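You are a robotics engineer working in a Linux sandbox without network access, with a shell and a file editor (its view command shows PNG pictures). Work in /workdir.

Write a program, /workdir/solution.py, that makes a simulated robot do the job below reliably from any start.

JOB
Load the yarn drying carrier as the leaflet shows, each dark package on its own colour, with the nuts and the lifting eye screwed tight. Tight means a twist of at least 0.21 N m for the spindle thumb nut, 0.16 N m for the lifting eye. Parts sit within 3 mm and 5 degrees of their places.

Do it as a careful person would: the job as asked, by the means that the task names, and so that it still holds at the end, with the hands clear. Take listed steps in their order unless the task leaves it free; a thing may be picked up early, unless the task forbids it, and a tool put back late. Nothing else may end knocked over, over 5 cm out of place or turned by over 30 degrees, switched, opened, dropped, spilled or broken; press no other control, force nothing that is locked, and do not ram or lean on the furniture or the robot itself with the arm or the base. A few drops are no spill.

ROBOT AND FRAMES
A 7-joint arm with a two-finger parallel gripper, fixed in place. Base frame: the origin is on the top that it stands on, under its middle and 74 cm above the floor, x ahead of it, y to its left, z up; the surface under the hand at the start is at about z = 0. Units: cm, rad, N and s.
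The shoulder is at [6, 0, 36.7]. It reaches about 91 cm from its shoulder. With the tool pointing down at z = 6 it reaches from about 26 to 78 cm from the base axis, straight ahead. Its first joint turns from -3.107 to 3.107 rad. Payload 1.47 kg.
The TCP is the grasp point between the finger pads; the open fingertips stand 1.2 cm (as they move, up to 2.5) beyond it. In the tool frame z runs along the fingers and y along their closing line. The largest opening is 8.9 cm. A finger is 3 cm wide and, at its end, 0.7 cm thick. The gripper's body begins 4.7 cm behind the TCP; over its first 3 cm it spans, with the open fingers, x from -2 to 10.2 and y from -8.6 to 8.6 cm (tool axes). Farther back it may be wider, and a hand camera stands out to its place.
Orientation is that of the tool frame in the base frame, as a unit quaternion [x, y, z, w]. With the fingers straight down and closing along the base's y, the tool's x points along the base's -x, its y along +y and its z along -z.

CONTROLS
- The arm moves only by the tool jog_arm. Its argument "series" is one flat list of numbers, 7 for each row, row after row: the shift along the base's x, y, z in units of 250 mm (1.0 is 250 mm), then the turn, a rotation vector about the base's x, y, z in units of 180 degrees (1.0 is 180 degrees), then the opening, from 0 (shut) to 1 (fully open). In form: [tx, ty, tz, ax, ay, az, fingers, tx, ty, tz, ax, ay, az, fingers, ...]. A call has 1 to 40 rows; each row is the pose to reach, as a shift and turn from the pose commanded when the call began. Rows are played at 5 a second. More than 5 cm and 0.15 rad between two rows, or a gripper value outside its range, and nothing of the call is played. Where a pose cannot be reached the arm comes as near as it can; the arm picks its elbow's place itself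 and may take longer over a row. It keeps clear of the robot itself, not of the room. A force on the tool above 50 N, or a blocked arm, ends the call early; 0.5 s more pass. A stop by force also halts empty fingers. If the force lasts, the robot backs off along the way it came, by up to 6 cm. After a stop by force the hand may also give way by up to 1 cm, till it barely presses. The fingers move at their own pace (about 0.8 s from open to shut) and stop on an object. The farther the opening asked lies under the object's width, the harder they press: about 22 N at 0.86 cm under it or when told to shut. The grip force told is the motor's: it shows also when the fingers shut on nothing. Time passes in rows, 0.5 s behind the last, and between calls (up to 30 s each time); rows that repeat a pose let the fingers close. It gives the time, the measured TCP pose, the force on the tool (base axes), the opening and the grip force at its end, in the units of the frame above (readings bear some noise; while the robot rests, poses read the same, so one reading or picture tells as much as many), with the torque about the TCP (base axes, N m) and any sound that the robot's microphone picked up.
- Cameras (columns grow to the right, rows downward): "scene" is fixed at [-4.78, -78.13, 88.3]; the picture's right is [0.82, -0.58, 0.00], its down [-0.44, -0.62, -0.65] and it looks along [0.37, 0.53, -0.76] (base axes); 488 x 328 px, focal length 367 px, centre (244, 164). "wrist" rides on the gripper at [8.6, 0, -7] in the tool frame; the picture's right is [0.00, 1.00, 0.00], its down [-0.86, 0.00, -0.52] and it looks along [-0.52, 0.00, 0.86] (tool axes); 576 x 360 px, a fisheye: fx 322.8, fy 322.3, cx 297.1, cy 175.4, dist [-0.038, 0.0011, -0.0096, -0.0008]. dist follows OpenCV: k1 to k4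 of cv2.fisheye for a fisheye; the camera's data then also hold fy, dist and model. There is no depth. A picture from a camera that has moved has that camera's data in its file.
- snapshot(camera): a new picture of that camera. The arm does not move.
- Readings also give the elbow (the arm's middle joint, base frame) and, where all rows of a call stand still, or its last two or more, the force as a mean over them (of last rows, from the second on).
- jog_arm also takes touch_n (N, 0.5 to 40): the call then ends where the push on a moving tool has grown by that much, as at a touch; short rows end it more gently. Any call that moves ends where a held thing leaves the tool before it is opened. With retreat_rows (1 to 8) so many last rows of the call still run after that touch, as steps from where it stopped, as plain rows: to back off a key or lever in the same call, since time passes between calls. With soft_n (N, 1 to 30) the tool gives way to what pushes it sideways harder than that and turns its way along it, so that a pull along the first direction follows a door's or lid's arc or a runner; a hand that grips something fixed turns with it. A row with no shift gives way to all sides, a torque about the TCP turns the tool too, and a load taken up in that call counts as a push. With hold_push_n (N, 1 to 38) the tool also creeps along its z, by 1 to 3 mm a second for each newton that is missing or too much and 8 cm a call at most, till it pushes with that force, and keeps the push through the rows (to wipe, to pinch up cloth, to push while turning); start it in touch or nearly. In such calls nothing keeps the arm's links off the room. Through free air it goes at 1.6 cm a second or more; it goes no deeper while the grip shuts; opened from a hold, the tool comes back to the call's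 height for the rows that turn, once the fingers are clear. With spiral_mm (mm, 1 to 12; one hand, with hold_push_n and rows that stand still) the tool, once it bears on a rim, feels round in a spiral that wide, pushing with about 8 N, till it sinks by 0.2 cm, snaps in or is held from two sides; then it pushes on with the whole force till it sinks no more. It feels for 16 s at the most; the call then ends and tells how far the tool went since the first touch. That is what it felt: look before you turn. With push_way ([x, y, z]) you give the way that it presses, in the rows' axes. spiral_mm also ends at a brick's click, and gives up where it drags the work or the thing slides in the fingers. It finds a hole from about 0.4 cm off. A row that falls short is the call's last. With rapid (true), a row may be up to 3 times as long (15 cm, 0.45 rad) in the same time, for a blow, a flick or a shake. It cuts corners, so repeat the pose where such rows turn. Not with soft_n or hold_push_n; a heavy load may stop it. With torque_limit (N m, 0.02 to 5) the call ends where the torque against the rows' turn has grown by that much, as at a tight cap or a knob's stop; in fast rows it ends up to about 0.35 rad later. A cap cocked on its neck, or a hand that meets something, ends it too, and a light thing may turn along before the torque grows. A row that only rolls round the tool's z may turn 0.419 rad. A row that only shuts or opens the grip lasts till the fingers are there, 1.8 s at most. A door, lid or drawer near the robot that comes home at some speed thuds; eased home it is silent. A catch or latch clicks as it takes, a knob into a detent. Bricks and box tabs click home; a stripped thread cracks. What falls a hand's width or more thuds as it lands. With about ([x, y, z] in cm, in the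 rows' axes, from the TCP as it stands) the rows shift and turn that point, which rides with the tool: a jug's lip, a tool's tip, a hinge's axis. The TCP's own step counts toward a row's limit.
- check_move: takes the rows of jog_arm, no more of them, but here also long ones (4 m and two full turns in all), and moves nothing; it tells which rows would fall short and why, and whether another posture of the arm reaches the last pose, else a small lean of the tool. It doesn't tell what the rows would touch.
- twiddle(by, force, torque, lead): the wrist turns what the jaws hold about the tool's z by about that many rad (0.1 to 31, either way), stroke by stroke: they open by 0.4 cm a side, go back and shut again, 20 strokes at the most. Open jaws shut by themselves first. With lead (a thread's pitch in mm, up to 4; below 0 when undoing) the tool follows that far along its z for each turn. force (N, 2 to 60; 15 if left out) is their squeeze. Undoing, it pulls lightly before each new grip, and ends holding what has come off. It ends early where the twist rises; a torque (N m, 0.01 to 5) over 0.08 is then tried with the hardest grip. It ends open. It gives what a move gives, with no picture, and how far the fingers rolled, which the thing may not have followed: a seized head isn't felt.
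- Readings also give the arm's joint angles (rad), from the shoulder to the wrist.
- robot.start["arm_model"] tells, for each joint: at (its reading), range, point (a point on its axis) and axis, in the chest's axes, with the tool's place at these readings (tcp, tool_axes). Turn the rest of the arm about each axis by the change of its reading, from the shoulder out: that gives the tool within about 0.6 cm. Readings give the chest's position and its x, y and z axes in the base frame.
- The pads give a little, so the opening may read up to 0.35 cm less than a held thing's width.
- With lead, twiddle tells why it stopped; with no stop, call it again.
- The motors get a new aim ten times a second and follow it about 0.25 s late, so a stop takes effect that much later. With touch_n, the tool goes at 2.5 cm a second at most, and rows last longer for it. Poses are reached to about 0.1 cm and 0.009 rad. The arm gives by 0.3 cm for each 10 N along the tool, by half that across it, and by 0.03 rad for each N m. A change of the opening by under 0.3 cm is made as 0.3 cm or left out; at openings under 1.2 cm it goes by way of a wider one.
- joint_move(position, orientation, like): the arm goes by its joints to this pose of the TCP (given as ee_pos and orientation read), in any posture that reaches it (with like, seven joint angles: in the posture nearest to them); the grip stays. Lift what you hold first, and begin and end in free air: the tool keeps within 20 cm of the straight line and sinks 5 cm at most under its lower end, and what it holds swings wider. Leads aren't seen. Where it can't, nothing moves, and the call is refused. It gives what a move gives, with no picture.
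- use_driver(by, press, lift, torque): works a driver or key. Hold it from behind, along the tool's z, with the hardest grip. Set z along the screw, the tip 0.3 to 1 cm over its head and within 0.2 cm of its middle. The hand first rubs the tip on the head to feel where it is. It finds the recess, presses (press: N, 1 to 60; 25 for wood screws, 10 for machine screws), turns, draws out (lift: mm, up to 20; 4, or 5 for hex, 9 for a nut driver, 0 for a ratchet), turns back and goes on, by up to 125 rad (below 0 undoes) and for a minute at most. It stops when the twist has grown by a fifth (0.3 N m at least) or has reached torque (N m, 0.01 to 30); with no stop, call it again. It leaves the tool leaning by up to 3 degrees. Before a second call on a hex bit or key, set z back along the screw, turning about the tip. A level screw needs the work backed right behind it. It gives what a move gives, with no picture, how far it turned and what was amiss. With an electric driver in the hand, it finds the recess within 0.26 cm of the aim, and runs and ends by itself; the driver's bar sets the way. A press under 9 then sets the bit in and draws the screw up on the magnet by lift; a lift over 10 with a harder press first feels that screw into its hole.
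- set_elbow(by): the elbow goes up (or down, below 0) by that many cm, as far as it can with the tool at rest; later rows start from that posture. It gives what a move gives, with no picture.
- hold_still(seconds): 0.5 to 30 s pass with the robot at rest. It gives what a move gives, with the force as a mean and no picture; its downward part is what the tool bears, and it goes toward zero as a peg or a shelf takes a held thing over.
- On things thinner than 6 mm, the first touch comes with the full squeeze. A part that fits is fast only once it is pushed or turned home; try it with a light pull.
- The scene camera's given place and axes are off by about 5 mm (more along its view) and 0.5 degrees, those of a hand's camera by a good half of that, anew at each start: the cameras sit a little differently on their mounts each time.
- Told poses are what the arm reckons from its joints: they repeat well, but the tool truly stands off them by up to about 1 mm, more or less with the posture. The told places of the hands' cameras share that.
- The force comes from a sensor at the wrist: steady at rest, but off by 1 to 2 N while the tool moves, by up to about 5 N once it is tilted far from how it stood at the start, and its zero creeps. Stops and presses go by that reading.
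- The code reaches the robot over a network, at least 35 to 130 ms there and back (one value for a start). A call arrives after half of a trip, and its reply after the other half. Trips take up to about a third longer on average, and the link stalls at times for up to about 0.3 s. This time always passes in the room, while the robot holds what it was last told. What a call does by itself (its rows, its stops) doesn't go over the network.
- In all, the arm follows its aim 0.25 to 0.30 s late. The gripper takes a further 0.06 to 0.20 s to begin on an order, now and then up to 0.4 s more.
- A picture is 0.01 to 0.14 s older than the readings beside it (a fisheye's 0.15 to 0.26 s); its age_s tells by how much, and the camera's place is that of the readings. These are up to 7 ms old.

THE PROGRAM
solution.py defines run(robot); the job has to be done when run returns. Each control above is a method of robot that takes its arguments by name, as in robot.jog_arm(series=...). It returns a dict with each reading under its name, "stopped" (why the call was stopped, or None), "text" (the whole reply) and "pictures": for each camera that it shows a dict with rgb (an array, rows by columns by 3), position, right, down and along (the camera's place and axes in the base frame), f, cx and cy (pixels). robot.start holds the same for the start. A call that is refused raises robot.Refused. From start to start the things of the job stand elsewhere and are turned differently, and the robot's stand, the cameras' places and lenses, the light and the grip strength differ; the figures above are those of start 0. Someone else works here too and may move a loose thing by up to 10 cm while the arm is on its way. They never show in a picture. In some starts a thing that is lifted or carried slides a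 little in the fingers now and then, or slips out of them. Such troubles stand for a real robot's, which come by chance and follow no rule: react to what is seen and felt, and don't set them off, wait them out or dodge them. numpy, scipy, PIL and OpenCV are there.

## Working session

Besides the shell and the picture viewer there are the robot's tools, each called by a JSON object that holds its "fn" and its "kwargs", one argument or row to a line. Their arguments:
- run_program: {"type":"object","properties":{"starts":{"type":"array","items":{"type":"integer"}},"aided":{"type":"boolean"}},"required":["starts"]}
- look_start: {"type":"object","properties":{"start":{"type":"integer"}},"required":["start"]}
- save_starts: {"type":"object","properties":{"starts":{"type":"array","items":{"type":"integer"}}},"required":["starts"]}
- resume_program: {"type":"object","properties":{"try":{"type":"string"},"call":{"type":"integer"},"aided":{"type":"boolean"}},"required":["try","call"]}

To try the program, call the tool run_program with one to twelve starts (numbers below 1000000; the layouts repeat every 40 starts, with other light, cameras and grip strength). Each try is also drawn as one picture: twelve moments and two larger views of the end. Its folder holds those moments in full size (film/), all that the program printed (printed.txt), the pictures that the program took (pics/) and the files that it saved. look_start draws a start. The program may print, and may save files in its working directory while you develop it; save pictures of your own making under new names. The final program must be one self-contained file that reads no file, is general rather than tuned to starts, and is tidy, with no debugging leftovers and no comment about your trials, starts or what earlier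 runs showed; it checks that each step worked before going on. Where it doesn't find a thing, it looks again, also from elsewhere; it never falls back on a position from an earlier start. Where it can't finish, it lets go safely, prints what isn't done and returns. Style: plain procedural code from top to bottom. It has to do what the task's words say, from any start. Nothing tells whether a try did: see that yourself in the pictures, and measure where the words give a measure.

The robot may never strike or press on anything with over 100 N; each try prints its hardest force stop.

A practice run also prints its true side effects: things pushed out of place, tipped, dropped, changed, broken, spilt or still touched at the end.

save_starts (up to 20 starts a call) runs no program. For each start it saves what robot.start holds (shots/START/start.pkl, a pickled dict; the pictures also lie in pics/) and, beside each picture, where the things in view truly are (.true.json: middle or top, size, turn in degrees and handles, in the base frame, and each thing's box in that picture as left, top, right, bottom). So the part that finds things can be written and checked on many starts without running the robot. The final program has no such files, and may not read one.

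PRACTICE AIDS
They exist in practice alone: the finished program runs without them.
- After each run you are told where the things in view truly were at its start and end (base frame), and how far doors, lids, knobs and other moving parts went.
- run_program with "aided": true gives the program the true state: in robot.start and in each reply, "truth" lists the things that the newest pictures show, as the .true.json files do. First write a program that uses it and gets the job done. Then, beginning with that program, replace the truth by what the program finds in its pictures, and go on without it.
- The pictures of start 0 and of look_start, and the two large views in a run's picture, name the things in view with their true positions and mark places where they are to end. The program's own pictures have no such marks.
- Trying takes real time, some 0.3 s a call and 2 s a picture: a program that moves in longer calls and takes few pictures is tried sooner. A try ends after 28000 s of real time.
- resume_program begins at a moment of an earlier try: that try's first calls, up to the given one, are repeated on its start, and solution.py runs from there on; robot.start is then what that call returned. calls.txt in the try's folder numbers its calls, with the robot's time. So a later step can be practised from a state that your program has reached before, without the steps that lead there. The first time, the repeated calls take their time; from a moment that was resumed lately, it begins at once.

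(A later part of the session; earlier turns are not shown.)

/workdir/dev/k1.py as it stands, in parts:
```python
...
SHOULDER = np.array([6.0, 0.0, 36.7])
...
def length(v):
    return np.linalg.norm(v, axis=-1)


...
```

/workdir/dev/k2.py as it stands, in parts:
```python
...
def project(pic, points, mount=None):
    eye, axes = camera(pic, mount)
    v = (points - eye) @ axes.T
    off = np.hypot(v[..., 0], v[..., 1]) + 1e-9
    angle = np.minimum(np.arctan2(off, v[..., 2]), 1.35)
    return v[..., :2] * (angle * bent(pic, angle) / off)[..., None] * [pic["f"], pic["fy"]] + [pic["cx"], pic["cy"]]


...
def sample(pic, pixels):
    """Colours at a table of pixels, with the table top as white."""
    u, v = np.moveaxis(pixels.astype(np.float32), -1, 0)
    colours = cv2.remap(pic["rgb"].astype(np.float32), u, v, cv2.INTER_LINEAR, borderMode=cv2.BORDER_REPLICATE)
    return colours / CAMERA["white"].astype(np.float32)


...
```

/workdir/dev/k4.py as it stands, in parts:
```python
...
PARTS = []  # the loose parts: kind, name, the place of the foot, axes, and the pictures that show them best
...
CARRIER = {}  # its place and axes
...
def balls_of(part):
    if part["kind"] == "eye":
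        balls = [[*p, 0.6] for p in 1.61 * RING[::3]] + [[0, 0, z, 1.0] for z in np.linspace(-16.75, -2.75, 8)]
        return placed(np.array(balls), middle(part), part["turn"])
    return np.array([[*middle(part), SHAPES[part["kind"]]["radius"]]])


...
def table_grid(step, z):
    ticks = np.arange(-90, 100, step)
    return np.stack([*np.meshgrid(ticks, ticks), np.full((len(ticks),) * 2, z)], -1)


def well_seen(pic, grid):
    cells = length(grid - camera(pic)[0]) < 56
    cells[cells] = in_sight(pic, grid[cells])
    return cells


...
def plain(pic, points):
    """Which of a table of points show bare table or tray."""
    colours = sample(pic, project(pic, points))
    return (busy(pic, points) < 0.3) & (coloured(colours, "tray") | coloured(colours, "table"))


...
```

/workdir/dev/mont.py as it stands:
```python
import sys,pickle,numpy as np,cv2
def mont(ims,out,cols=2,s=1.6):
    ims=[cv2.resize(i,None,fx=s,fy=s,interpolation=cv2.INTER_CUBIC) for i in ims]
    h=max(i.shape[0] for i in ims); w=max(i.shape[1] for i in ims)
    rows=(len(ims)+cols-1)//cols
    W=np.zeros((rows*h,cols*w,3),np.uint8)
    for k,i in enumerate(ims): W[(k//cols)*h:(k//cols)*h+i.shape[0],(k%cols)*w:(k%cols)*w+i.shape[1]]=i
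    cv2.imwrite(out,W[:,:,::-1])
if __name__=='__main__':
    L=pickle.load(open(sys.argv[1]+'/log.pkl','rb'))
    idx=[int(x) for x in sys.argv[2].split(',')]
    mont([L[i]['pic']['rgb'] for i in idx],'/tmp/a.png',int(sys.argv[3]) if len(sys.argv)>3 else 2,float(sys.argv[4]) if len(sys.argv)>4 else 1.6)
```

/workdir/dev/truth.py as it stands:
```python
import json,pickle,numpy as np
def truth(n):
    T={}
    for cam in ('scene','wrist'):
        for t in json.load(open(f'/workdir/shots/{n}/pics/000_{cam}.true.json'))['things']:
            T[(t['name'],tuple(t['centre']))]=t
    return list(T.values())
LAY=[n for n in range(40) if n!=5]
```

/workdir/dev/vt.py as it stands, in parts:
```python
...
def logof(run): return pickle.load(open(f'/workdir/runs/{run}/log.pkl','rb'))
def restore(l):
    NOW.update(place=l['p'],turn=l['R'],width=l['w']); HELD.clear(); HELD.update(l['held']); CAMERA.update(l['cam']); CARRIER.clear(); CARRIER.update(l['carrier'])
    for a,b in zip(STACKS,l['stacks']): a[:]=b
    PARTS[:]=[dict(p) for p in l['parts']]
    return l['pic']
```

View /workdir/pics/all.png

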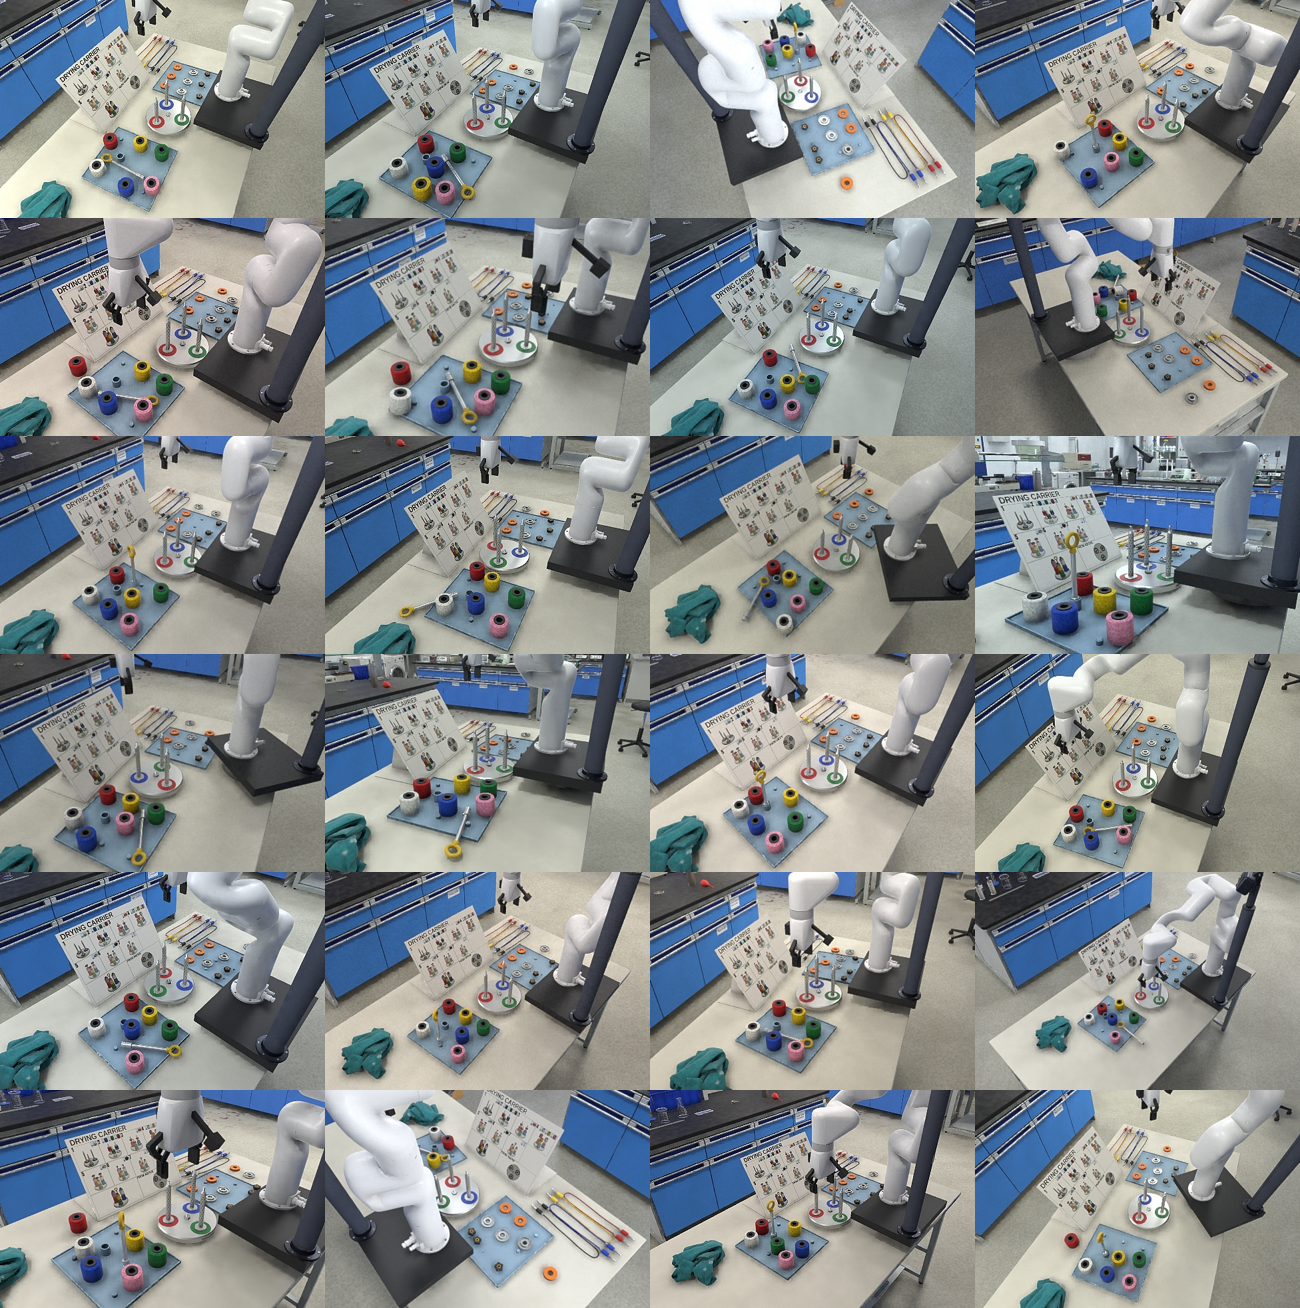

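```bash
cd /workdir; cat > dev/t9.py <<'E'
from vt import *
from PIL import Image
def disc(r,step=.5): n=int(r/step); return (np.hypot(*np.mgrid[-n:n+1,-n:n+1])<=n).astype(np.uint8)
ims=[]
for n in [0,1,3,6,7,11,14,23]:
    L=logof(f'020_start{n}'); k=[i for i,l in enumerate(L) if l['spots']][0]; restore(L[k]); pics=[l['pic'] for l in L[:k]]
    t=time.time()
    grid=table_grid(.5,.25)
    seen=[well_seen(p,grid) for p in pics]
    bare=sum(plain(p,grid)&c for p,c in zip(pics,seen))>0.6*sum(seen)+.5
    clear=cv2.morphologyEx(bare.astype(np.uint8),cv2.MORPH_OPEN,disc(3))
    known=[[*SHOULDER[:2],24],[*CARRIER['place'][:2],15]]+[[x,y,9] for p in PARTS for x,y,_,_ in balls_of(p)]
    for x,y,r in known: clear[length(grid[...,:2]-[x,y])<r]=1
    strange=cv2.morphologyEx(1-clear,cv2.MORPH_OPEN,disc(3.5))
    col=sum(sample(p,project(p,grid))*c[...,None] for p,c in zip(pics,seen))/np.maximum(sum(seen),1)[...,None]
    im=(np.clip(col*190,0,255)).astype(np.uint8); im[strange>0]=im[strange>0]*[1,.55,.55]+[0,0,0]
    for s in L[k]['spots']: cv2.circle(im,(int((s[0]+90)*2),int((s[1]+90)*2)),3,(255,0,255),-1)
    ims.append(im[20:360,150:380].transpose(1,0,2)[::-1,::-1]); print(n,k,time.time()-t)
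Image.fromarray(np.vstack([np.hstack(ims[i:i+4]) for i in (0,4)])).save('pics/m.png')
E
python3 dev/t9.py
```

```text
0 12 1.2576172351837158
1 12 1.1542818546295166
3 12 1.0709986686706543
6 12 1.115034580230713
7 26 2.338289976119995
11 12 1.004479169845581
14 12 0.9659106731414795
23 12 0.9826784133911133
```

View /workdir/pics/m.png

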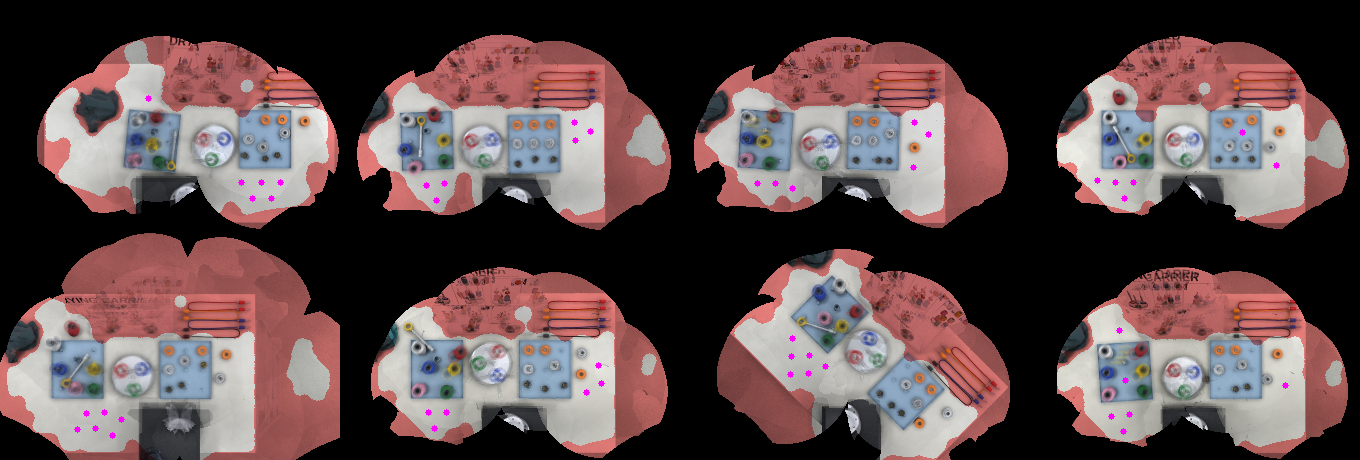

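```bash
cd /workdir; ls; ls dev; wc -l dev/k*.py; cat build.sh; cat dev/k0.py dev/k1.py
```

```text
__pycache__
build.sh
dev
pics
runs
shots
solution.py
start0
base.py
cam.py
ck.py
dbg.py
e1.py
e2.py
e3.py
e4.py
e5.py
feas.py
held.pkl
ik.py
k0.py
k1.py
k2.py
k2b.py
k3.py
k4.py
k5.py
k6.py
kin.py
mont.py
old
ov.py
t1.py
t2.py
t3.py
t4.py
t5.py
t6.py
t7.py
t8.py
t9.py
truth.py
vt.py
    7 dev/k0.py
  211 dev/k1.py
  288 dev/k2.py
   66 dev/k2b.py
  106 dev/k3.py
  209 dev/k4.py
  336 dev/k5.py
  173 dev/k6.py
   19 dev/kin.py
 1415 total
#!/bin/sh
cd /workdir/dev; cat k0.py k1.py k2.py k2b.py k3.py k4.py k5.py k6.py "$@" > ../solution.py; python3 -m py_compile ../solution.py && wc -l ../solution.py
"""Load the yarn drying carrier. Lengths are in cm and angles in rad, in the base frame."""
import cv2
import numpy as np
from scipy.optimize import least_squares
from scipy.spatial.transform import Rotation

UP = np.array([0.0, 0.0, 1.0])

# ---------------------------------------------------------------- the arm's shape

SHOULDER = np.array([6.0, 0.0, 36.7])
LIMITS = np.array([[-3.054, 3.054], [-2.025, 2.059], [-3.054, 3.054], [-0.052, 3.159],
                   [-3.054, 3.054], [-1.658, 3.107], [-3.054, 3.054]])
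# Balls that fill the links: link, x, y, z, radius.
ARM_BALLS = np.array([
    [0, 0, 0, 0, 6.5], [0, 0, 4, 0, 6.0],
    [1, 0, 8, 0, 5.2], [1, 0, 7.5, 6, 5.2], [1, 0, 4, 11, 5.2], [1, 0, 0, 16, 4.6],
    [2, 0, 0, -7, 4.5], [2, 4, -1.5, -1, 4.8],
    [3, 0, -6.5, 0, 4.5], [3, -4, -6, 4, 4.3], [3, -7.75, -3, 9, 4.2], [3, -7.75, 0, 15, 4.0],
    [4, 0, 0, -14, 3.9], [4, 0, -1.5, -9.5, 3.8], [4, 0, -3, -5, 3.6], [4, 0, -3, 0, 3.8],
    [5, 0, 2, 0, 4.0], [5, -4, 1.5, 0, 4.0], [5, -7.6, 0, 0, 4.2], [5, -7.6, 0, 4.5, 4.0]])
# Balls that fill the gripper's body and the camera, in the tool frame: x, y, z, radius.
HAND_BALLS = np.array([
    [0, 0, -16.5, 4.0], [0, 1.8, -13, 3.7], [0, -1.8, -13, 3.7], [0, 2.2, -10, 3.3], [0, -2.2, -10, 3.3],
    [0, 0, -7.3, 2.7], [0, 2.8, -7.3, 2.7], [0, -2.8, -7.3, 2.7], [-4.4, 0, -10, 2.3],
    [4.2, 0, -12, 1.3], [6.6, 0, -10.2, 1.2], [9.3, 0, -8.1, 1.9]])
STAND_LOW, STAND_HIGH = np.array([-13.5, -13.5, 6.5]), np.array([13.5, 22.0, 9.7])
# Upright posts: x, y, radius, top.
ROBOT_POSTS = np.array([[0, 0, 11.3, 7], [6, 0, 6.2, 34], [6, 0, 7.6, 12], [-10.5, 15.5, 5.5, 150]])


def rz(a):
    c, s, o = np.cos(a), np.sin(a), np.zeros(np.shape(a))
    return np.stack([c, -s, o, s, c, o, o, o, o + 1], -1).reshape(o.shape + (3, 3))


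def ry(a):
    c, s, o = np.cos(a), np.sin(a), np.zeros(np.shape(a))
    return np.stack([c, o, s, o, o + 1, o, -s, o, c], -1).reshape(o.shape + (3, 3))


def wrap(a):
    return (a + np.pi) % (2 * np.pi) - np.pi


def length(v):
    return np.linalg.norm(v, axis=-1)


def unit(v):
    return v / (length(v)[..., None] + 1e-12)


def placed(balls, place, turn):
    return np.column_stack([place + balls[:, :3] @ turn.T, balls[:, 3]])


def pointing_down(yaw, tilt=0.0):
    """Tool axes with the camera toward yaw; a tilt above 0 raises the camera's side."""
    return rz(yaw + np.pi) @ ry(np.pi + tilt)


def finger_reach(width):
    """How far the fingertips stand beyond the TCP at an opening."""
    return np.sqrt(5.5 ** 2 - (width / 2 - 0.95) ** 2) - 3.04


def frames(q):
    """The axes and origins of the seven links, the TCP and the tool's axes at joint angles q."""
    axes = [rz(q[..., 0])]
    for i in range(1, 7):
        axes.append(axes[-1] @ (ry if i % 2 else rz)(q[..., i]))
    upper = SHOULDER + axes[1] @ [0, 0, 29.3]
    elbow = upper + axes[2] @ [5.25, 0, 0]
    wrist = elbow + axes[3] @ [-7.75, 0, 34.25]
    flange = wrist + axes[5] @ [-7.6, 0, 9.7]
    shoulder = np.broadcast_to(SHOULDER, wrist.shape)
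    origins = [shoulder, shoulder, upper, elbow, wrist, wrist, flange]
    return np.stack(axes, -3), np.stack(origins, -2), flange + axes[6] @ [0, 0, 15.0], axes[6] * [-1, -1, 1]


def postures(places, turns, step=0.2):
    """Joint angles for each of the tool poses, over the last joint's range, and the pose that each belongs to."""
    last = np.arange(-2.9, 2.91, step)
    index, q7 = np.repeat(np.arange(len(places)), len(last)), np.tile(last, len(places))
    link6 = (turns[index] * [-1, -1, 1]) @ rz(-q7)
    wrist = places[index] - 15.0 * turns[index, :, 2] - link6 @ [-7.6, 0, 9.7] - SHOULDER
    a, b = np.hypot(5.25, 29.3), np.hypot(7.75, 34.25)
    bend = (length(wrist) ** 2 - a * a - b * b) / (2 * a * b)
    q4 = np.arccos(np.clip(bend, -1, 1)) + np.arctan2(5.25, 29.3) + np.arctan2(7.75, 34.25)
    in4 = [-7.75, 0, 34.25] + np.einsum("nji,j->ni", ry(q4), [5.25, 0, 29.3])
    in6 = np.einsum("nji,nj->ni", link6, wrist)
    lean = in4[:, 2] / np.hypot(in6[:, 0], in6[:, 2])
    found = []
    for side in (1, -1):
        q6 = side * np.arccos(np.clip(lean, -1, 1)) - np.arctan2(in6[:, 0], in6[:, 2])
        in5 = np.einsum("nij,nj->ni", ry(q6), in6)
        q5 = np.arctan2(in4[:, 1], in4[:, 0]) - np.arctan2(in5[:, 1], in5[:, 0])
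        link3 = link6 @ ry(-q6) @ rz(-q5) @ ry(-q4)
        for sign in (1, -1):
            q1 = np.arctan2(sign * link3[:, 1, 2], sign * link3[:, 0, 2])
            q2 = sign * np.arccos(np.clip(link3[:, 2, 2], -1, 1))
            q3 = np.arctan2(sign * link3[:, 2, 1], -sign * link3[:, 2, 0])
            found.append(np.stack([q1, q2, q3, q4, wrap(q5), wrap(q6), q7], 1))
    q = np.concatenate(found)
    good = np.tile((abs(bend) < 0.985) & (abs(lean) < 1), 4) & (joint_room(q) > 0.05)
    return q[good], np.tile(index, 4)[good]


def joint_room(q):
    return np.minimum(q - LIMITS[:, 0], LIMITS[:, 1] - q).min(-1)


def follow(q, places, turns):
    """The postures that jogging leads to from q over a short way: the joints move as little as they can."""
    for _ in range(3):
        axes, origins, tcp, tool = frames(q)
        hinges = np.stack([axes[:, i, :, 2 - i % 2] for i in range(7)], 1)
        jac = np.concatenate([np.cross(hinges, tcp[:, None] - origins) / 100, hinges], 2)
        miss = np.concatenate([(places - tcp) / 100, np.cross(tool, turns, axis=1).sum(2) / 2], 1)
        gram = jac.transpose(0, 2, 1) @ jac + 1e-5 * np.eye(6)
        q = q + (jac @ np.linalg.solve(gram, miss[..., None]))[..., 0]
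    return q


def finger_balls(width):
    tip, half = finger_reach(width), width / 2
    side = [[x, half + 0.3, tip - 0.55, 0.55] for x in (-1.05, 0, 1.05)]
    side += [[x, half + 0.6, tip - z, 0.95] for x in (-0.75, 0.75) for z in (2.0, 3.5)]
    side += [[0, half + 2.4, tip - 5.0, 1.3], [0, half + 3.7, tip - 6.9, 1.4]]
    return np.concatenate([side, np.array(side) * [1, -1, 1, 1]])


def post_gaps(centres, radii, posts):
    """The least gap between balls and upright posts, for each posture."""
    side = np.hypot(centres[..., 0, None] - posts[:, 0], centres[..., 1, None] - posts[:, 1]) - posts[:, 2]
    over = centres[..., 2, None] - posts[:, 3]
    gap = np.hypot(np.maximum(side, 0), np.maximum(over, 0)) + np.minimum(np.maximum(side, over), 0)
    return (gap.min(2) - radii).min(1)


def ball_gaps(centres, radii, one, other):
    return (length(centres[:, one, None] - centres[:, None, other]) - radii[one, None] - radii[other]).min((1, 2))


def clearances(q, width, posts, load=()):
    """For each posture the gap that the robot keeps to itself, and the gap to the table and the posts on it."""
    axes, origins, tcp, tool = frames(q)
    link = ARM_BALLS[:, 0].astype(int)
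    hand = np.concatenate([HAND_BALLS, finger_balls(width), np.reshape(load, (-1, 4))])
    centres = np.concatenate([origins[:, link] + np.einsum("nkij,kj->nki", axes[:, link], ARM_BALLS[:, 1:4]),
                              tcp[:, None] + hand[:, :3] @ tool.transpose(0, 2, 1)], 1)
    radii = np.concatenate([ARM_BALLS[:, 4], hand[:, 3]])
    link = np.concatenate([link, np.full(len(HAND_BALLS), 6), np.full(len(hand) - len(HAND_BALLS), 7)])
    moving = link >= 2
    beside = length(np.maximum(np.maximum(STAND_LOW - centres, centres - STAND_HIGH), 0)) - radii
    own = np.min([beside.min(1), post_gaps(centres[:, moving], radii[moving], ROBOT_POSTS),
                  post_gaps(centres[:, link == 1], radii[link == 1], ROBOT_POSTS[-1:]),
                  ball_gaps(centres, radii, link >= 4, link <= 1),
                  ball_gaps(centres, radii, link >= 6, (link == 2) | (link == 3))], 0)
    floor = (centres[..., 2] - radii)[:, link < 7].min(1) - 1.3
    return own, np.minimum(floor, post_gaps(centres[:, moving], radii[moving], posts))


def strain(q, width, posts, load=()):
    """A cost for each posture: 0 with room on all sides, over 100 where it is not to be used."""
    own, room = clearances(q, width, posts, load)
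    joints = joint_room(q)
    cost = np.maximum(2.5 - own, 0) + 1.5 * np.maximum(2.0 - room, 0) + 6 * np.maximum(0.3 - joints, 0)
    return cost + 100 * ((own < 0.4) | (room < 0.15) | (joints < 0.06))


def sweep(q, places, turns, width, posts, load=()):
    """Jog each posture through rows of poses; gives the last postures and the worst cost on the way."""
    worst = np.zeros(len(q))
    for place, turn in zip(places, turns):
        moved = follow(q, place, turn)
        jerk = abs(moved - q).max(1)
        worst = np.maximum(worst, strain(moved, width, posts, load) + 100 * (jerk > 0.6) + 5 * np.maximum(jerk - 0.3, 0))
        q = moved
    return q, worst


def gate(places, height):
    """Where the way to a place leaves the travelling height: above it, but within easy reach."""
    out = places[..., :2] - SHOULDER[:2]
    spot = SHOULDER[:2] + unit(out) * np.clip(length(out), 25, 58)[..., None]
    return np.concatenate([spot, np.full(spot.shape[:-1] + (1,), float(height))], -1)


def approaches(now, places, turns, costs, width, posts, load=(), rise=8.0, back=0.0, inmost=0.0, height=34.0):
    """Ways to one of the tool poses from a gate, the best first. Each passes a pose over it, from where the hand looks.

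    That pose lies higher by rise, back from the camera's side by back, and no nearer to the shoulder than inmost."""
    q, index = postures(places, turns)
    q, index = q[costs[index] < 100], index[costs[index] < 100]
    if not len(q):
        return []
    habit = costs[index] + 0.25 * abs(q - now).max(1) + 0.25 * abs(q[:, 2]) + 0.25 * abs(q[:, 4]) + 2 * (abs(q[:, 4]) > 1.3)
    likely = np.argsort(habit)[:6000]
    q, index, habit = q[likely], index[likely], habit[likely]
    final = strain(q, width, posts)
    order = np.argsort(habit + final)
    order = order[final[order] < 100]
    order = np.concatenate([order[:60], order[60::max(1, len(order) // 120)]])
    if not len(order):
        return []
    q, index, habit, final = q[order], index[order], habit[order], final[order]
    out = (places[index] - SHOULDER) * [1, 1, 0]
    over = places[index] + rise * UP - back * unit(turns[index, :, 0] * [1, 1, 0]) + unit(out) * np.maximum(inmost - length(out), 0)[:, None]
    top = gate(over, max(height, over[:, 2].max()))
    corners = [places[index], places[index] + 3 * UP, over, top]
    way = [a + s * (b - a) for a, b in zip(corners, corners[1:]) for s in np.linspace(0, 1, int(length(b - a).max() / 3.2) + 2)[1:]]
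    high, worst = sweep(q, way, [turns[index]] * len(way), width, posts, load)
    flipped = (high[:, 5] < 0.15) | (abs(high[:, 4]) > 1.6)
    cost = habit + (final + worst) / 2 + 4 * flipped
    return [dict(place=places[index[i]], turn=turns[index[i]], over=over[i], gate=top[i], q=q[i], high=high[i],
                 cost=cost[i], index=index[i]) for i in np.argsort(cost) if worst[i] < 100]
```

```bash
cd /workdir; cat dev/k2.py dev/k2b.py
```

```text
# ---------------------------------------------------------------- seeing

CAMERA = {"mount": np.zeros(6), "white": np.full(3, 180.0)}  # both are measured on the first pictures
# Colours: least and greatest hue in degrees, saturation, and brightness against the table's.
COLOURS = {"red": (345, 371, 0.45, 1, 0.2, 9), "pink": (305, 348, 0.17, 0.55, 0.3, 9), "orange": (12, 36, 0.45, 1, 0.3, 9),
           "yellow": (38, 64, 0.45, 1, 0.3, 9), "brass": (20, 60, 0.25, 1, 0.25, 9), "green": (105, 162, 0.35, 1, 0.15, 9),
           "blue": (216, 250, 0.52, 1, 0.15, 9), "white": (0, 360, 0, 0.16, 0.4, 9), "steel": (0, 360, 0, 0.27, 0.3, 9),
           "dark": (0, 360, 0, 0.4, 0, 0.68), "tray": (190, 222, 0.17, 0.5, 0.4, 9),
           "green ring": (105, 162, 0.13, 1, 0.15, 9), "blue ring": (216, 255, 0.13, 1, 0.15, 9),
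           "red ring": (340, 375, 0.13, 1, 0.2, 9), "table": (0, 360, 0, 0.12, 0.8, 1.3)}


def camera(pic, mount=None):
    mount = CAMERA["mount"] if mount is None else mount
    axes = np.array([pic["right"], pic["down"], pic["along"]])
    return pic["position"] + mount[:3] @ axes, cv2.Rodrigues(mount[3:])[0] @ axes


def bent(pic, angle):
    return 1 + sum(k * angle ** (2 * i + 2) for i, k in enumerate(pic["dist"]))


def project(pic, points, mount=None):
    eye, axes = camera(pic, mount)
    v = (points - eye) @ axes.T
    off = np.hypot(v[..., 0], v[..., 1]) + 1e-9
    angle = np.minimum(np.arctan2(off, v[..., 2]), 1.35)
    return v[..., :2] * (angle * bent(pic, angle) / off)[..., None] * [pic["f"], pic["fy"]] + [pic["cx"], pic["cy"]]


def rays(pic, pixels):
    flat = (pixels - np.array([pic["cx"], pic["cy"]])) / [pic["f"], pic["fy"]]
    angle = length(flat)
    for _ in range(8):
        angle = length(flat) / bent(pic, angle)
    return np.concatenate([unit(flat) * np.sin(angle)[..., None], np.cos(angle)[..., None]], -1) @ camera(pic)[1]


def sample(pic, pixels):
    """Colours at a table of pixels, with the table top as white."""
    u, v = np.moveaxis(pixels.astype(np.float32), -1, 0)
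    colours = cv2.remap(pic["rgb"].astype(np.float32), u, v, cv2.INTER_LINEAR, borderMode=cv2.BORDER_REPLICATE)
    return colours / CAMERA["white"].astype(np.float32)


def table_colour(pics):
    pixels = np.concatenate([pic["rgb"][::4, ::4].reshape(-1, 3) for pic in pics]).astype(float)
    bright = pixels.mean(1) > np.percentile(pixels.mean(1), 55)
    return np.median(pixels[bright & (np.ptp(pixels, axis=1) < 0.25 * pixels.max(1))], 0)


def coloured(colours, name):
    hue, sat, bright = np.moveaxis(cv2.cvtColor(colours, cv2.COLOR_RGB2HSV), -1, 0)
    h0, h1, s0, s1, b0, b1 = COLOURS[name]
    return ((hue - h0) % 360 <= h1 - h0) & (sat >= s0) & (sat <= s1) & (bright >= b0) & (bright <= b1)


def in_sight(pic, points):
    """Which points lie in the picture and not behind the fingers or the balls listed as hiding things."""
    pixels, eye = project(pic, points), camera(pic)[0]
    inside = ((pixels > 3) & (pixels < np.array(pic["rgb"].shape[1::-1]) - 4)).all(-1)
    balls = pic["hiders"]
    way, far = unit(points - eye), length(points - eye)
    along = way @ (balls[:, :3] - eye).T
    behind = (length(balls[:, :3] - eye) ** 2 - along ** 2 < balls[:, 3] ** 2) & (along < far[..., None])
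    return inside & ~behind.any(-1)


def masked(pic, balls):
    return dict(pic, hiders=np.concatenate([pic["hiders"], np.reshape(balls, (-1, 4))]))


def around(centre, radius, count=32):
    angle = np.arange(count) * 2 * np.pi / count
    return centre + radius * np.stack([np.cos(angle), np.sin(angle), 0 * angle], -1)


def share(pic, points, name):
    """The share of the visible points that have a colour."""
    seen = in_sight(pic, points)
    return (coloured(sample(pic, project(pic, points)[None]), name)[0] & seen).sum() / max(seen.sum(), len(seen) / 2)


def busy(pic, points):
    """How much of an edge lies at each of a table of points, from 0 to 1."""
    smooth = cv2.GaussianBlur(np.sqrt(pic["rgb"] / CAMERA["white"] + 0.05).astype(np.float32), (0, 0), 0.9)
    slope = length(np.concatenate([cv2.Sobel(smooth, -1, *d) for d in ((1, 0), (0, 1))], 2))
    u, v = np.moveaxis(project(pic, points).astype(np.float32), -1, 0)
    return np.clip(cv2.remap(slope, u, v, cv2.INTER_LINEAR) / 0.15 - 0.5, 0, 1)


def plan_view(pic, centre, half, step):
    """The picture as a map of the level plane through centre, and the place of each of its pixels."""
    ticks = np.arange(-half, half, step)
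    grid = centre + np.stack([*np.meshgrid(ticks, ticks), np.zeros((len(ticks),) * 2)], -1)
    return sample(pic, project(pic, grid)), grid


def circles(pic, z, radii):
    """Places on the level z round which edges of all these radii run, the clearest first."""
    eye, axes = camera(pic)
    depth = eye[2] - z
    step = np.clip(depth / 330, 0.06, 0.13)
    view, grid = plan_view(pic, eye + axes[2] * depth / -axes[2, 2], min(1.3 * depth, 50), step)
    view = cv2.GaussianBlur(view, (0, 0), 0.8)
    gx, gy = cv2.Sobel(view, -1, 1, 0) / 8, cv2.Sobel(view, -1, 0, 1) / 8
    power = (gx * gx + gy * gy).sum(2) + 0.0004
    field = (gx * gx - gy * gy).sum(2) / power, 2 * (gx * gy).sum(2) / power
    ticks = np.arange(-int(max(radii) / step) - 3, int(max(radii) / step) + 4)
    x, y = np.meshgrid(ticks, ticks)
    bands = [np.exp(-(np.hypot(x, y) - r / step) ** 2 / 2) for r in radii]
    band, angle = sum(b / b.sum() for b in bands) / len(radii), 2 * np.arctan2(y, x)
    score = sum(cv2.filter2D(f, -1, (band * wave(angle)).astype(np.float32)) for f, wave in zip(field, (np.cos, np.sin)))
    peak = (score > 0.36) & (score >= cv2.dilate(score, np.ones((15, 15))))
    return [(grid[peak][i], score[peak][i]) for i in np.argsort(-score[peak])[:40]]


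def rim(radius, z, side=0, tube=0.0, count=40):
    """Edge rows for a circle: point, tangent, outward direction, rounding, and the side that shows it (0: both)."""
    out = around(np.zeros(3), 1.0, count)
    return np.column_stack([radius * out + z * UP, np.cross(UP, out), out, np.full(count, tube), np.full(count, side)])


def flanks(radius, low, high, count):
    """Edge rows for the two outlines of a cylinder."""
    return np.array([[0, 0, z, *UP, 0, 0, 0, s * radius, 0] for z in np.linspace(low, high, count) for s in (1, -1)])


def edge_points(pic, model, place, turn):
    """Where a part's edges lie as seen in a picture, their tangents, and which of them face the camera."""
    points, tangent, out = (model[:, i:i + 3] @ turn.swapaxes(-1, -2) for i in (0, 3, 6))
    way = place + points - camera(pic)[0]
    across = unit(np.cross(tangent, way))
    across *= np.where((across * out).sum(-1) < 0, -1, 1)[..., None]
    return place + points + across * model[:, 9:10], tangent, model[:, 10] * (way * out).sum(-1) <= 0


def edge_share(pic, model, places, turns, gap=1.0):
    """For each of many poses of a part, how much of its outline lies on edges in the picture."""
    points, tangent, facing = edge_points(pic, model, places[..., None, :], turns)
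    pixels, seen = project(pic, points), facing & in_sight(pic, points)
    normal = gap * unit(project(pic, points + 0.05 * tangent) - pixels)[..., ::-1] * [-1, 1]
    step = length(np.sqrt(sample(pic, pixels + normal) + 0.05) - np.sqrt(sample(pic, pixels - normal) + 0.05))
    return (step / (step + 0.06) * seen).sum(1) / np.maximum(seen.sum(1), len(model) / 3)


def match_edges(pic, model, place, turn, window):
    """Search across each predicted edge; gives the rows seen, the edges' pixels, normals and strengths."""
    points, tangent, facing = edge_points(pic, model, place, turn)
    rows = np.flatnonzero(facing & in_sight(pic, points))
    if len(rows) < 4:
        return rows[:0], np.zeros((0, 2)), np.zeros((0, 2)), np.zeros(0)
    pixels = project(pic, points[rows])
    along = unit(project(pic, points[rows] + 0.05 * tangent[rows]) - pixels)
    normal = along[:, ::-1] * [-1, 1]
    steps = np.arange(-2 * window - 2, 2 * window + 2.01, 0.5)
    line = pixels[:, None] + steps[:, None] * normal[:, None]
    colours = np.sqrt(sum(sample(pic, line + s * along[:, None]) for s in (-1, 0, 1)) / 3 + 0.05)
    slope = length(cv2.GaussianBlur(colours[:, 2:] - colours[:, :-2], (5, 1), 1.0))
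    ridge = (slope[:, 1:-1] >= slope[:, :-2]) & (slope[:, 1:-1] >= slope[:, 2:])
    best = np.argmax(ridge * slope[:, 1:-1] * np.exp(-(steps[2:-2] / window) ** 2 / 2), 1) + 1
    before, top, after = (slope[np.arange(len(rows)), best + k] for k in (-1, 0, 1))
    shift = steps[best + 1] + np.clip(0.25 * (after - before) / (2 * top - before - after + 1e-9), -0.5, 0.5)
    return rows, pixels + shift[:, None] * normal, normal, np.clip(top / 0.05, 0, 1)


def fit(pics, model, place, turn, give, windows=(3, 2, 1.2)):
    """Lay a part's edges on the pictures. give: how far it may be off along the base's axes and about its own.

    Gives the place, the axes, and the share of the edges in sight that were found where they belong."""
    give = np.maximum(give, 1e-4)

    def pose(x):
        return place + x[:3] * give[:3], turn @ cv2.Rodrigues(x[3:] * give[3:])[0]

    def misses(x):
        return np.concatenate([((project(pic, edge_points(pic, model[rows], *pose(x))[0]) - pixels) * normal).sum(1)
                               for pic, (rows, pixels, normal, _) in zip(pics, matches)])

    x = np.zeros(6)
    for window in windows:
        matches = [match_edges(pic, model, *pose(x), window) for pic in pics]
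        strength = np.concatenate([m[3] for m in matches])
        if len(strength) < 12:
            return place, turn, 0.0
        for _ in range(4):
            miss = misses(x)
            jac = np.stack([(misses(x + d) - miss) / 1e-3 for d in 1e-3 * np.eye(6)], 1)
            weight = strength / (1 + (2 * miss / window) ** 2) ** 2
            x = x - np.linalg.solve(jac.T * weight @ jac + np.eye(6), jac.T * weight @ miss + x)
    return *pose(x), (strength * np.exp(-misses(x) ** 2 / 2)).mean()


def shifted(model, by):
    return model + np.concatenate([by, np.zeros(8)])


# The lifting eye, about the middle of its ring: z runs up the rod, y through the ring.
RING_Z = 17.85  # over the rod's foot
RING = np.array([[np.sin(a), 0, np.cos(a)] for a in np.linspace(-2.5, 2.5, 22)])
RING_EDGES = np.concatenate([np.column_stack([1.61 * RING, np.cross([0, 1, 0], RING), RING, np.full(22, tube), np.zeros(22)])
                             for tube in (0.48, -0.48)] + [rim(0.78, -2.85, 1, count=16)])
ROD_EDGES = np.concatenate([flanks(0.56, -13, -4, 4), flanks(0.86, -17.2, -15, 3), rim(0.9, -14.35, 1, count=24),
                            rim(0.6, -14.25, 1, count=16), rim(0.87, -RING_Z, 1, count=24)])
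# Each kind of part, about its foot: its size, its middle, the edges that it shows, and the radii of those on its top.
SHAPES = {
    "package": dict(height=5.8, radius=2.85, middle=2.9, tops=[1.6], edges=np.concatenate([
        rim(1.65, 5.85, -1), rim(1.6, 5.48, 1), rim(0.83, 5.7, count=24), rim(2.3, 5.08, -1, 0.5), rim(2.28, 0.85, 1, 0.5),
        flanks(2.85, 1.5, 4.5, 8)])),
    "spacer": dict(height=1.2, radius=2.43, middle=0.6, tops=[2.4, 0.9], edges=np.concatenate([
        rim(2.33, 1.25, -1), rim(0.87, 1.1, count=30), rim(2.41, 0.22, 1)])),
    "plate": dict(height=1.2, radius=2.62, middle=0.6, tops=[2.55, 1.35, 0.8], edges=np.concatenate([
        rim(2.25, 0.74, -1, 0.3), rim(1.4, 1.3, count=30), rim(0.88, 1.27, count=30), rim(2.3, 0.26, 1, 0.3)])),
    "nut": dict(height=1.7, radius=1.55, middle=0.85, tops=[0.65], edges=np.concatenate([rim(0.59, 1.85), rim(0.42, 1.8, count=24)])),
    "seat": dict(height=0.0, radius=3.4, middle=0.0, tops=[3.4, 2.0], edges=np.concatenate([rim(3.4, 0), rim(2.0, 0, count=30)])),
    "eye": dict(height=RING_Z + 2.1, radius=2.1, middle=RING_Z, tops=[], edges=shifted(RING_EDGES, RING_Z * UP))}
DISC_Z, SEAT_Z = 2.7, 3.0  # the carrier's top with the rings on it, and the bosses that bear the packages
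DARK, PALE = ("green", "blue", "red"), ("yellow", "white", "pink")  # by spindle, counter-clockwise from above


def recognise(pic, kind, top):
    """The name of the part whose top is centred there, if the colours round it suit the kind."""
    if kind == "package":
        shares = {name: share(pic, around(top - 0.4 * UP, 2.25), name) for name in DARK + PALE}
        name = max(shares, key=shares.get)
        return name if shares[name] > 0.55 and share(pic, around(top, 1.3), "dark") > 0.6 else None
    if kind == "seat":
        shares = {name: share(pic, around(top, 2.7), name + " ring") for name in DARK}
        name = max(shares, key=shares.get)
        return name if shares[name] > 0.55 and share(pic, around(top, 3.9), name + " ring") < 0.4 else None
    bands = {"spacer": [(1.3, "orange"), (2.0, "orange")], "plate": [(1.1, "steel"), (2.0, "steel")],
             "nut": [(0.5, "brass"), (1.05, "dark")]}[kind]
    return kind if min(share(pic, around(top, radius), name) for radius, name in bands) > 0.5 else None


def sightings(pic, kind, floor):
    """The upright parts of one kind that stand at about that height in a picture."""
    shape, found = SHAPES[kind], []
    for top, score in circles(pic, floor + shape["height"], shape["tops"]):
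        name = recognise(pic, kind, top)
        if name:
            place, _, quality = fit([pic], shape["edges"], top - shape["height"] * UP, np.eye(3), [1, 1, 0.3, 0, 0, 0])
            if quality > 0.6:
                found.append(dict(kind=kind, name=name, place=place, merit=score * (quality - 0.5), pic=pic,
                                  pixel=project(pic, place + shape["height"] * UP)))
    return found


def grouped(found):
    """The sightings of each part put together, the best seen part first."""
    groups = []
    for one in sorted(found, key=lambda s: -s["merit"]):
        same = [g for g in groups if (g[0]["kind"], g[0]["name"]) == (one["kind"], one["name"])
                and length(g[0]["place"] - one["place"]) < 2.4]
        if same:
            same[0].append(one)
        else:
            groups.append([one])
    return sorted(groups, key=lambda g: -sum(s["merit"] for s in g))


def calibrate(groups):
    """Find how the camera sits on its mount, so that the sightings of each part agree."""
    groups = [g for g in groups if len(g) > 1 and sum(s["merit"] for s in g) > 0.3]
    tops = np.array([g[0]["place"] + SHAPES[g[0]["kind"]]["height"] * UP for g in groups]).reshape(-1, 3)
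    seat = np.array([g[0]["kind"] == "seat" for g in groups], bool)
    levels = np.array([SHAPES[g[0]["kind"]]["height"] for g in groups]) + np.where(seat, DISC_Z, 0.4)
    spread = np.array([0.3] * 3 + [0.006] * 3)

    def misses(x):
        points = x[6:].reshape(-1, 3)
        off = [project(s["pic"], p, x[:6] * spread) - s["pixel"] for g, p in zip(groups, points) for s in g]
        return np.concatenate([np.ravel(off) / 0.5, x[:6] / 2, (points[:, 2] - levels) / np.where(seat, 0.05, 0.4)])

    first = np.concatenate([CAMERA["mount"] / spread, tops.ravel()])
    CAMERA["mount"] = least_squares(misses, first, loss="soft_l1", max_nfev=25).x[:6] * spread


def locate(group):
    """The place of a part that its sightings agree on."""
    height = SHAPES[group[0]["kind"]]["height"]
    lhs, rhs = np.diag([0, 0, 0.03]), 0.03 * (group[0]["place"][2] + height) * UP
    for one in group:
        eye, ray = camera(one["pic"])[0], rays(one["pic"], one["pixel"])
        across = (np.eye(3) - np.outer(ray, ray)) * one["merit"] * (60 / length(one["place"] - eye)) ** 2
        lhs, rhs = lhs + across, rhs + across @ eye
    return np.linalg.solve(lhs, rhs) - height * UP


def blobs(pic, name, least, most):
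    """Rays to the patches of one colour, and the angle that each spans."""
    mask = coloured(pic["rgb"].astype(np.float32) / CAMERA["white"].astype(np.float32), name)
    _, _, stats, middles = cv2.connectedComponentsWithStats(mask.astype(np.uint8))
    keep = (stats[:, 4] > least) & (stats[:, 4] < most)
    return rays(pic, middles[keep]), stats[keep, 2:4].max(1) / pic["f"]


def crossings(pics, name, small, large):
    """Points above the table where patches of that colour and size are seen from two sides, the best agreed first."""
    lines = [(camera(pic)[0], ray, span) for pic in pics for ray, span in zip(*blobs(pic, name, 25, 20000))]
    points = []
    for i, (a, u, span) in enumerate(lines):
        for b, v, other_span in lines[:i]:
            if length(a - b) > 4 and u @ v < 0.99:
                s, t = np.linalg.lstsq(np.column_stack([u, -v]), b - a, rcond=None)[0]
                if length(a + s * u - b - t * v) < 0.9 and all(small < w < large for w in (s * span, t * other_span)):
                    points.append((a + s * u + b + t * v) / 2)
    points, found = np.array([p for p in points if 0 < p[2] < 23]).reshape(-1, 3), []
    while len(points) and len(found) < 8:
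        near = length(points[:, None] - points) < 1.5
        best = near[np.argmax(near.sum(1))]
        found.append(np.median(points[best], 0))
        points = points[~best]
    return found


def fit_eye(pics, place, turn, give, floor):
    """Lay the eye on the pictures: first its ring, then the way that its rod points, then all of it."""
    place, turn, _ = fit(pics, RING_EDGES, place, turn, give, (6, 4, 3, 2))
    steps = [np.linspace(-1.5 * g, 1.5 * g, 2 * int(g / 0.007) + 1) for g in give[3:5]]
    swings = np.stack([*np.meshgrid(*steps), np.zeros((len(steps[1]), len(steps[0])))], -1).reshape(-1, 3)
    turns = turn @ Rotation.from_rotvec(swings).as_matrix()
    score = sum(edge_share(pic, ROD_EDGES, place, turns) for pic in pics) - (place[2] - RING_Z * turns[:, 2, 2] < floor)
    return fit(pics, np.concatenate([RING_EDGES, ROD_EDGES]), place, turns[np.argmax(score)], give, (2, 1.5, 1.2))


def eye_in(pics, yarn):
    """The lifting eye, standing, leaning or lying, or None. yarn: the middles of things that are yellow too."""
    yellow = np.concatenate([1.61 * RING, [[x, 0, -2.5] for x in (-0.4, 0, 0.4)] * 2])
    bare = np.concatenate([2.8 * RING[::2], [[0, 0, 0]] * 4, [[0, 0, -4.4]] * 2])
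    headings, rolls = (g.ravel() for g in np.meshgrid(np.arange(36) * np.pi / 18, np.arange(12) * np.pi / 12))
    rings = []
    for point in crossings(pics, "yellow", 3.0, 8.0):
        if any(length(point - other) < 3.4 for other in yarn):
            continue
        lean = 0.0 if point[2] > 16.3 else np.arccos((point[2] - 1.4) / 16.5)
        turns = rz(headings) @ ry(lean) @ rz(rolls)
        places = point + 0.4 * turns[:, :, 2]
        seen = sorted((pic for pic in pics if in_sight(pic, point[None])[0]), key=lambda pic: length(pic["position"] - point))[:5]
        score = sum(sign * coloured(sample(pic, project(pic, places[:, None] + spots @ turns.transpose(0, 2, 1))), "yellow").mean(1)
                    for pic in seen for sign, spots in ((1, yellow), (-1, bare))) / max(len(seen), 1)
        give = [1, 1, 1] + [0.15 if lean else 0.02] * 2 + [0.3]
        for i in np.argsort(-score)[:4] if seen else []:
            if score[i] > 0.25:
                place, turn, quality = fit(seen, RING_EDGES, places[i], turns[i], give, (6, 4, 3, 2, 1.2))
                rings.append((quality + score[i], place, turn, seen, give))
    if not rings:
        return None
    _, place, turn, seen, give = max(rings, key=lambda ring: ring[0])
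    place, turn, quality = fit_eye(seen, place, turn, give, 0.6 if turn[2, 2] < 0.5 else -0.6)
    if quality < 0.42 or place[2] < 0:
        return None
    return dict(kind="eye", name="eye", place=place - RING_Z * turn[:, 2], turn=turn, pics=seen)
```

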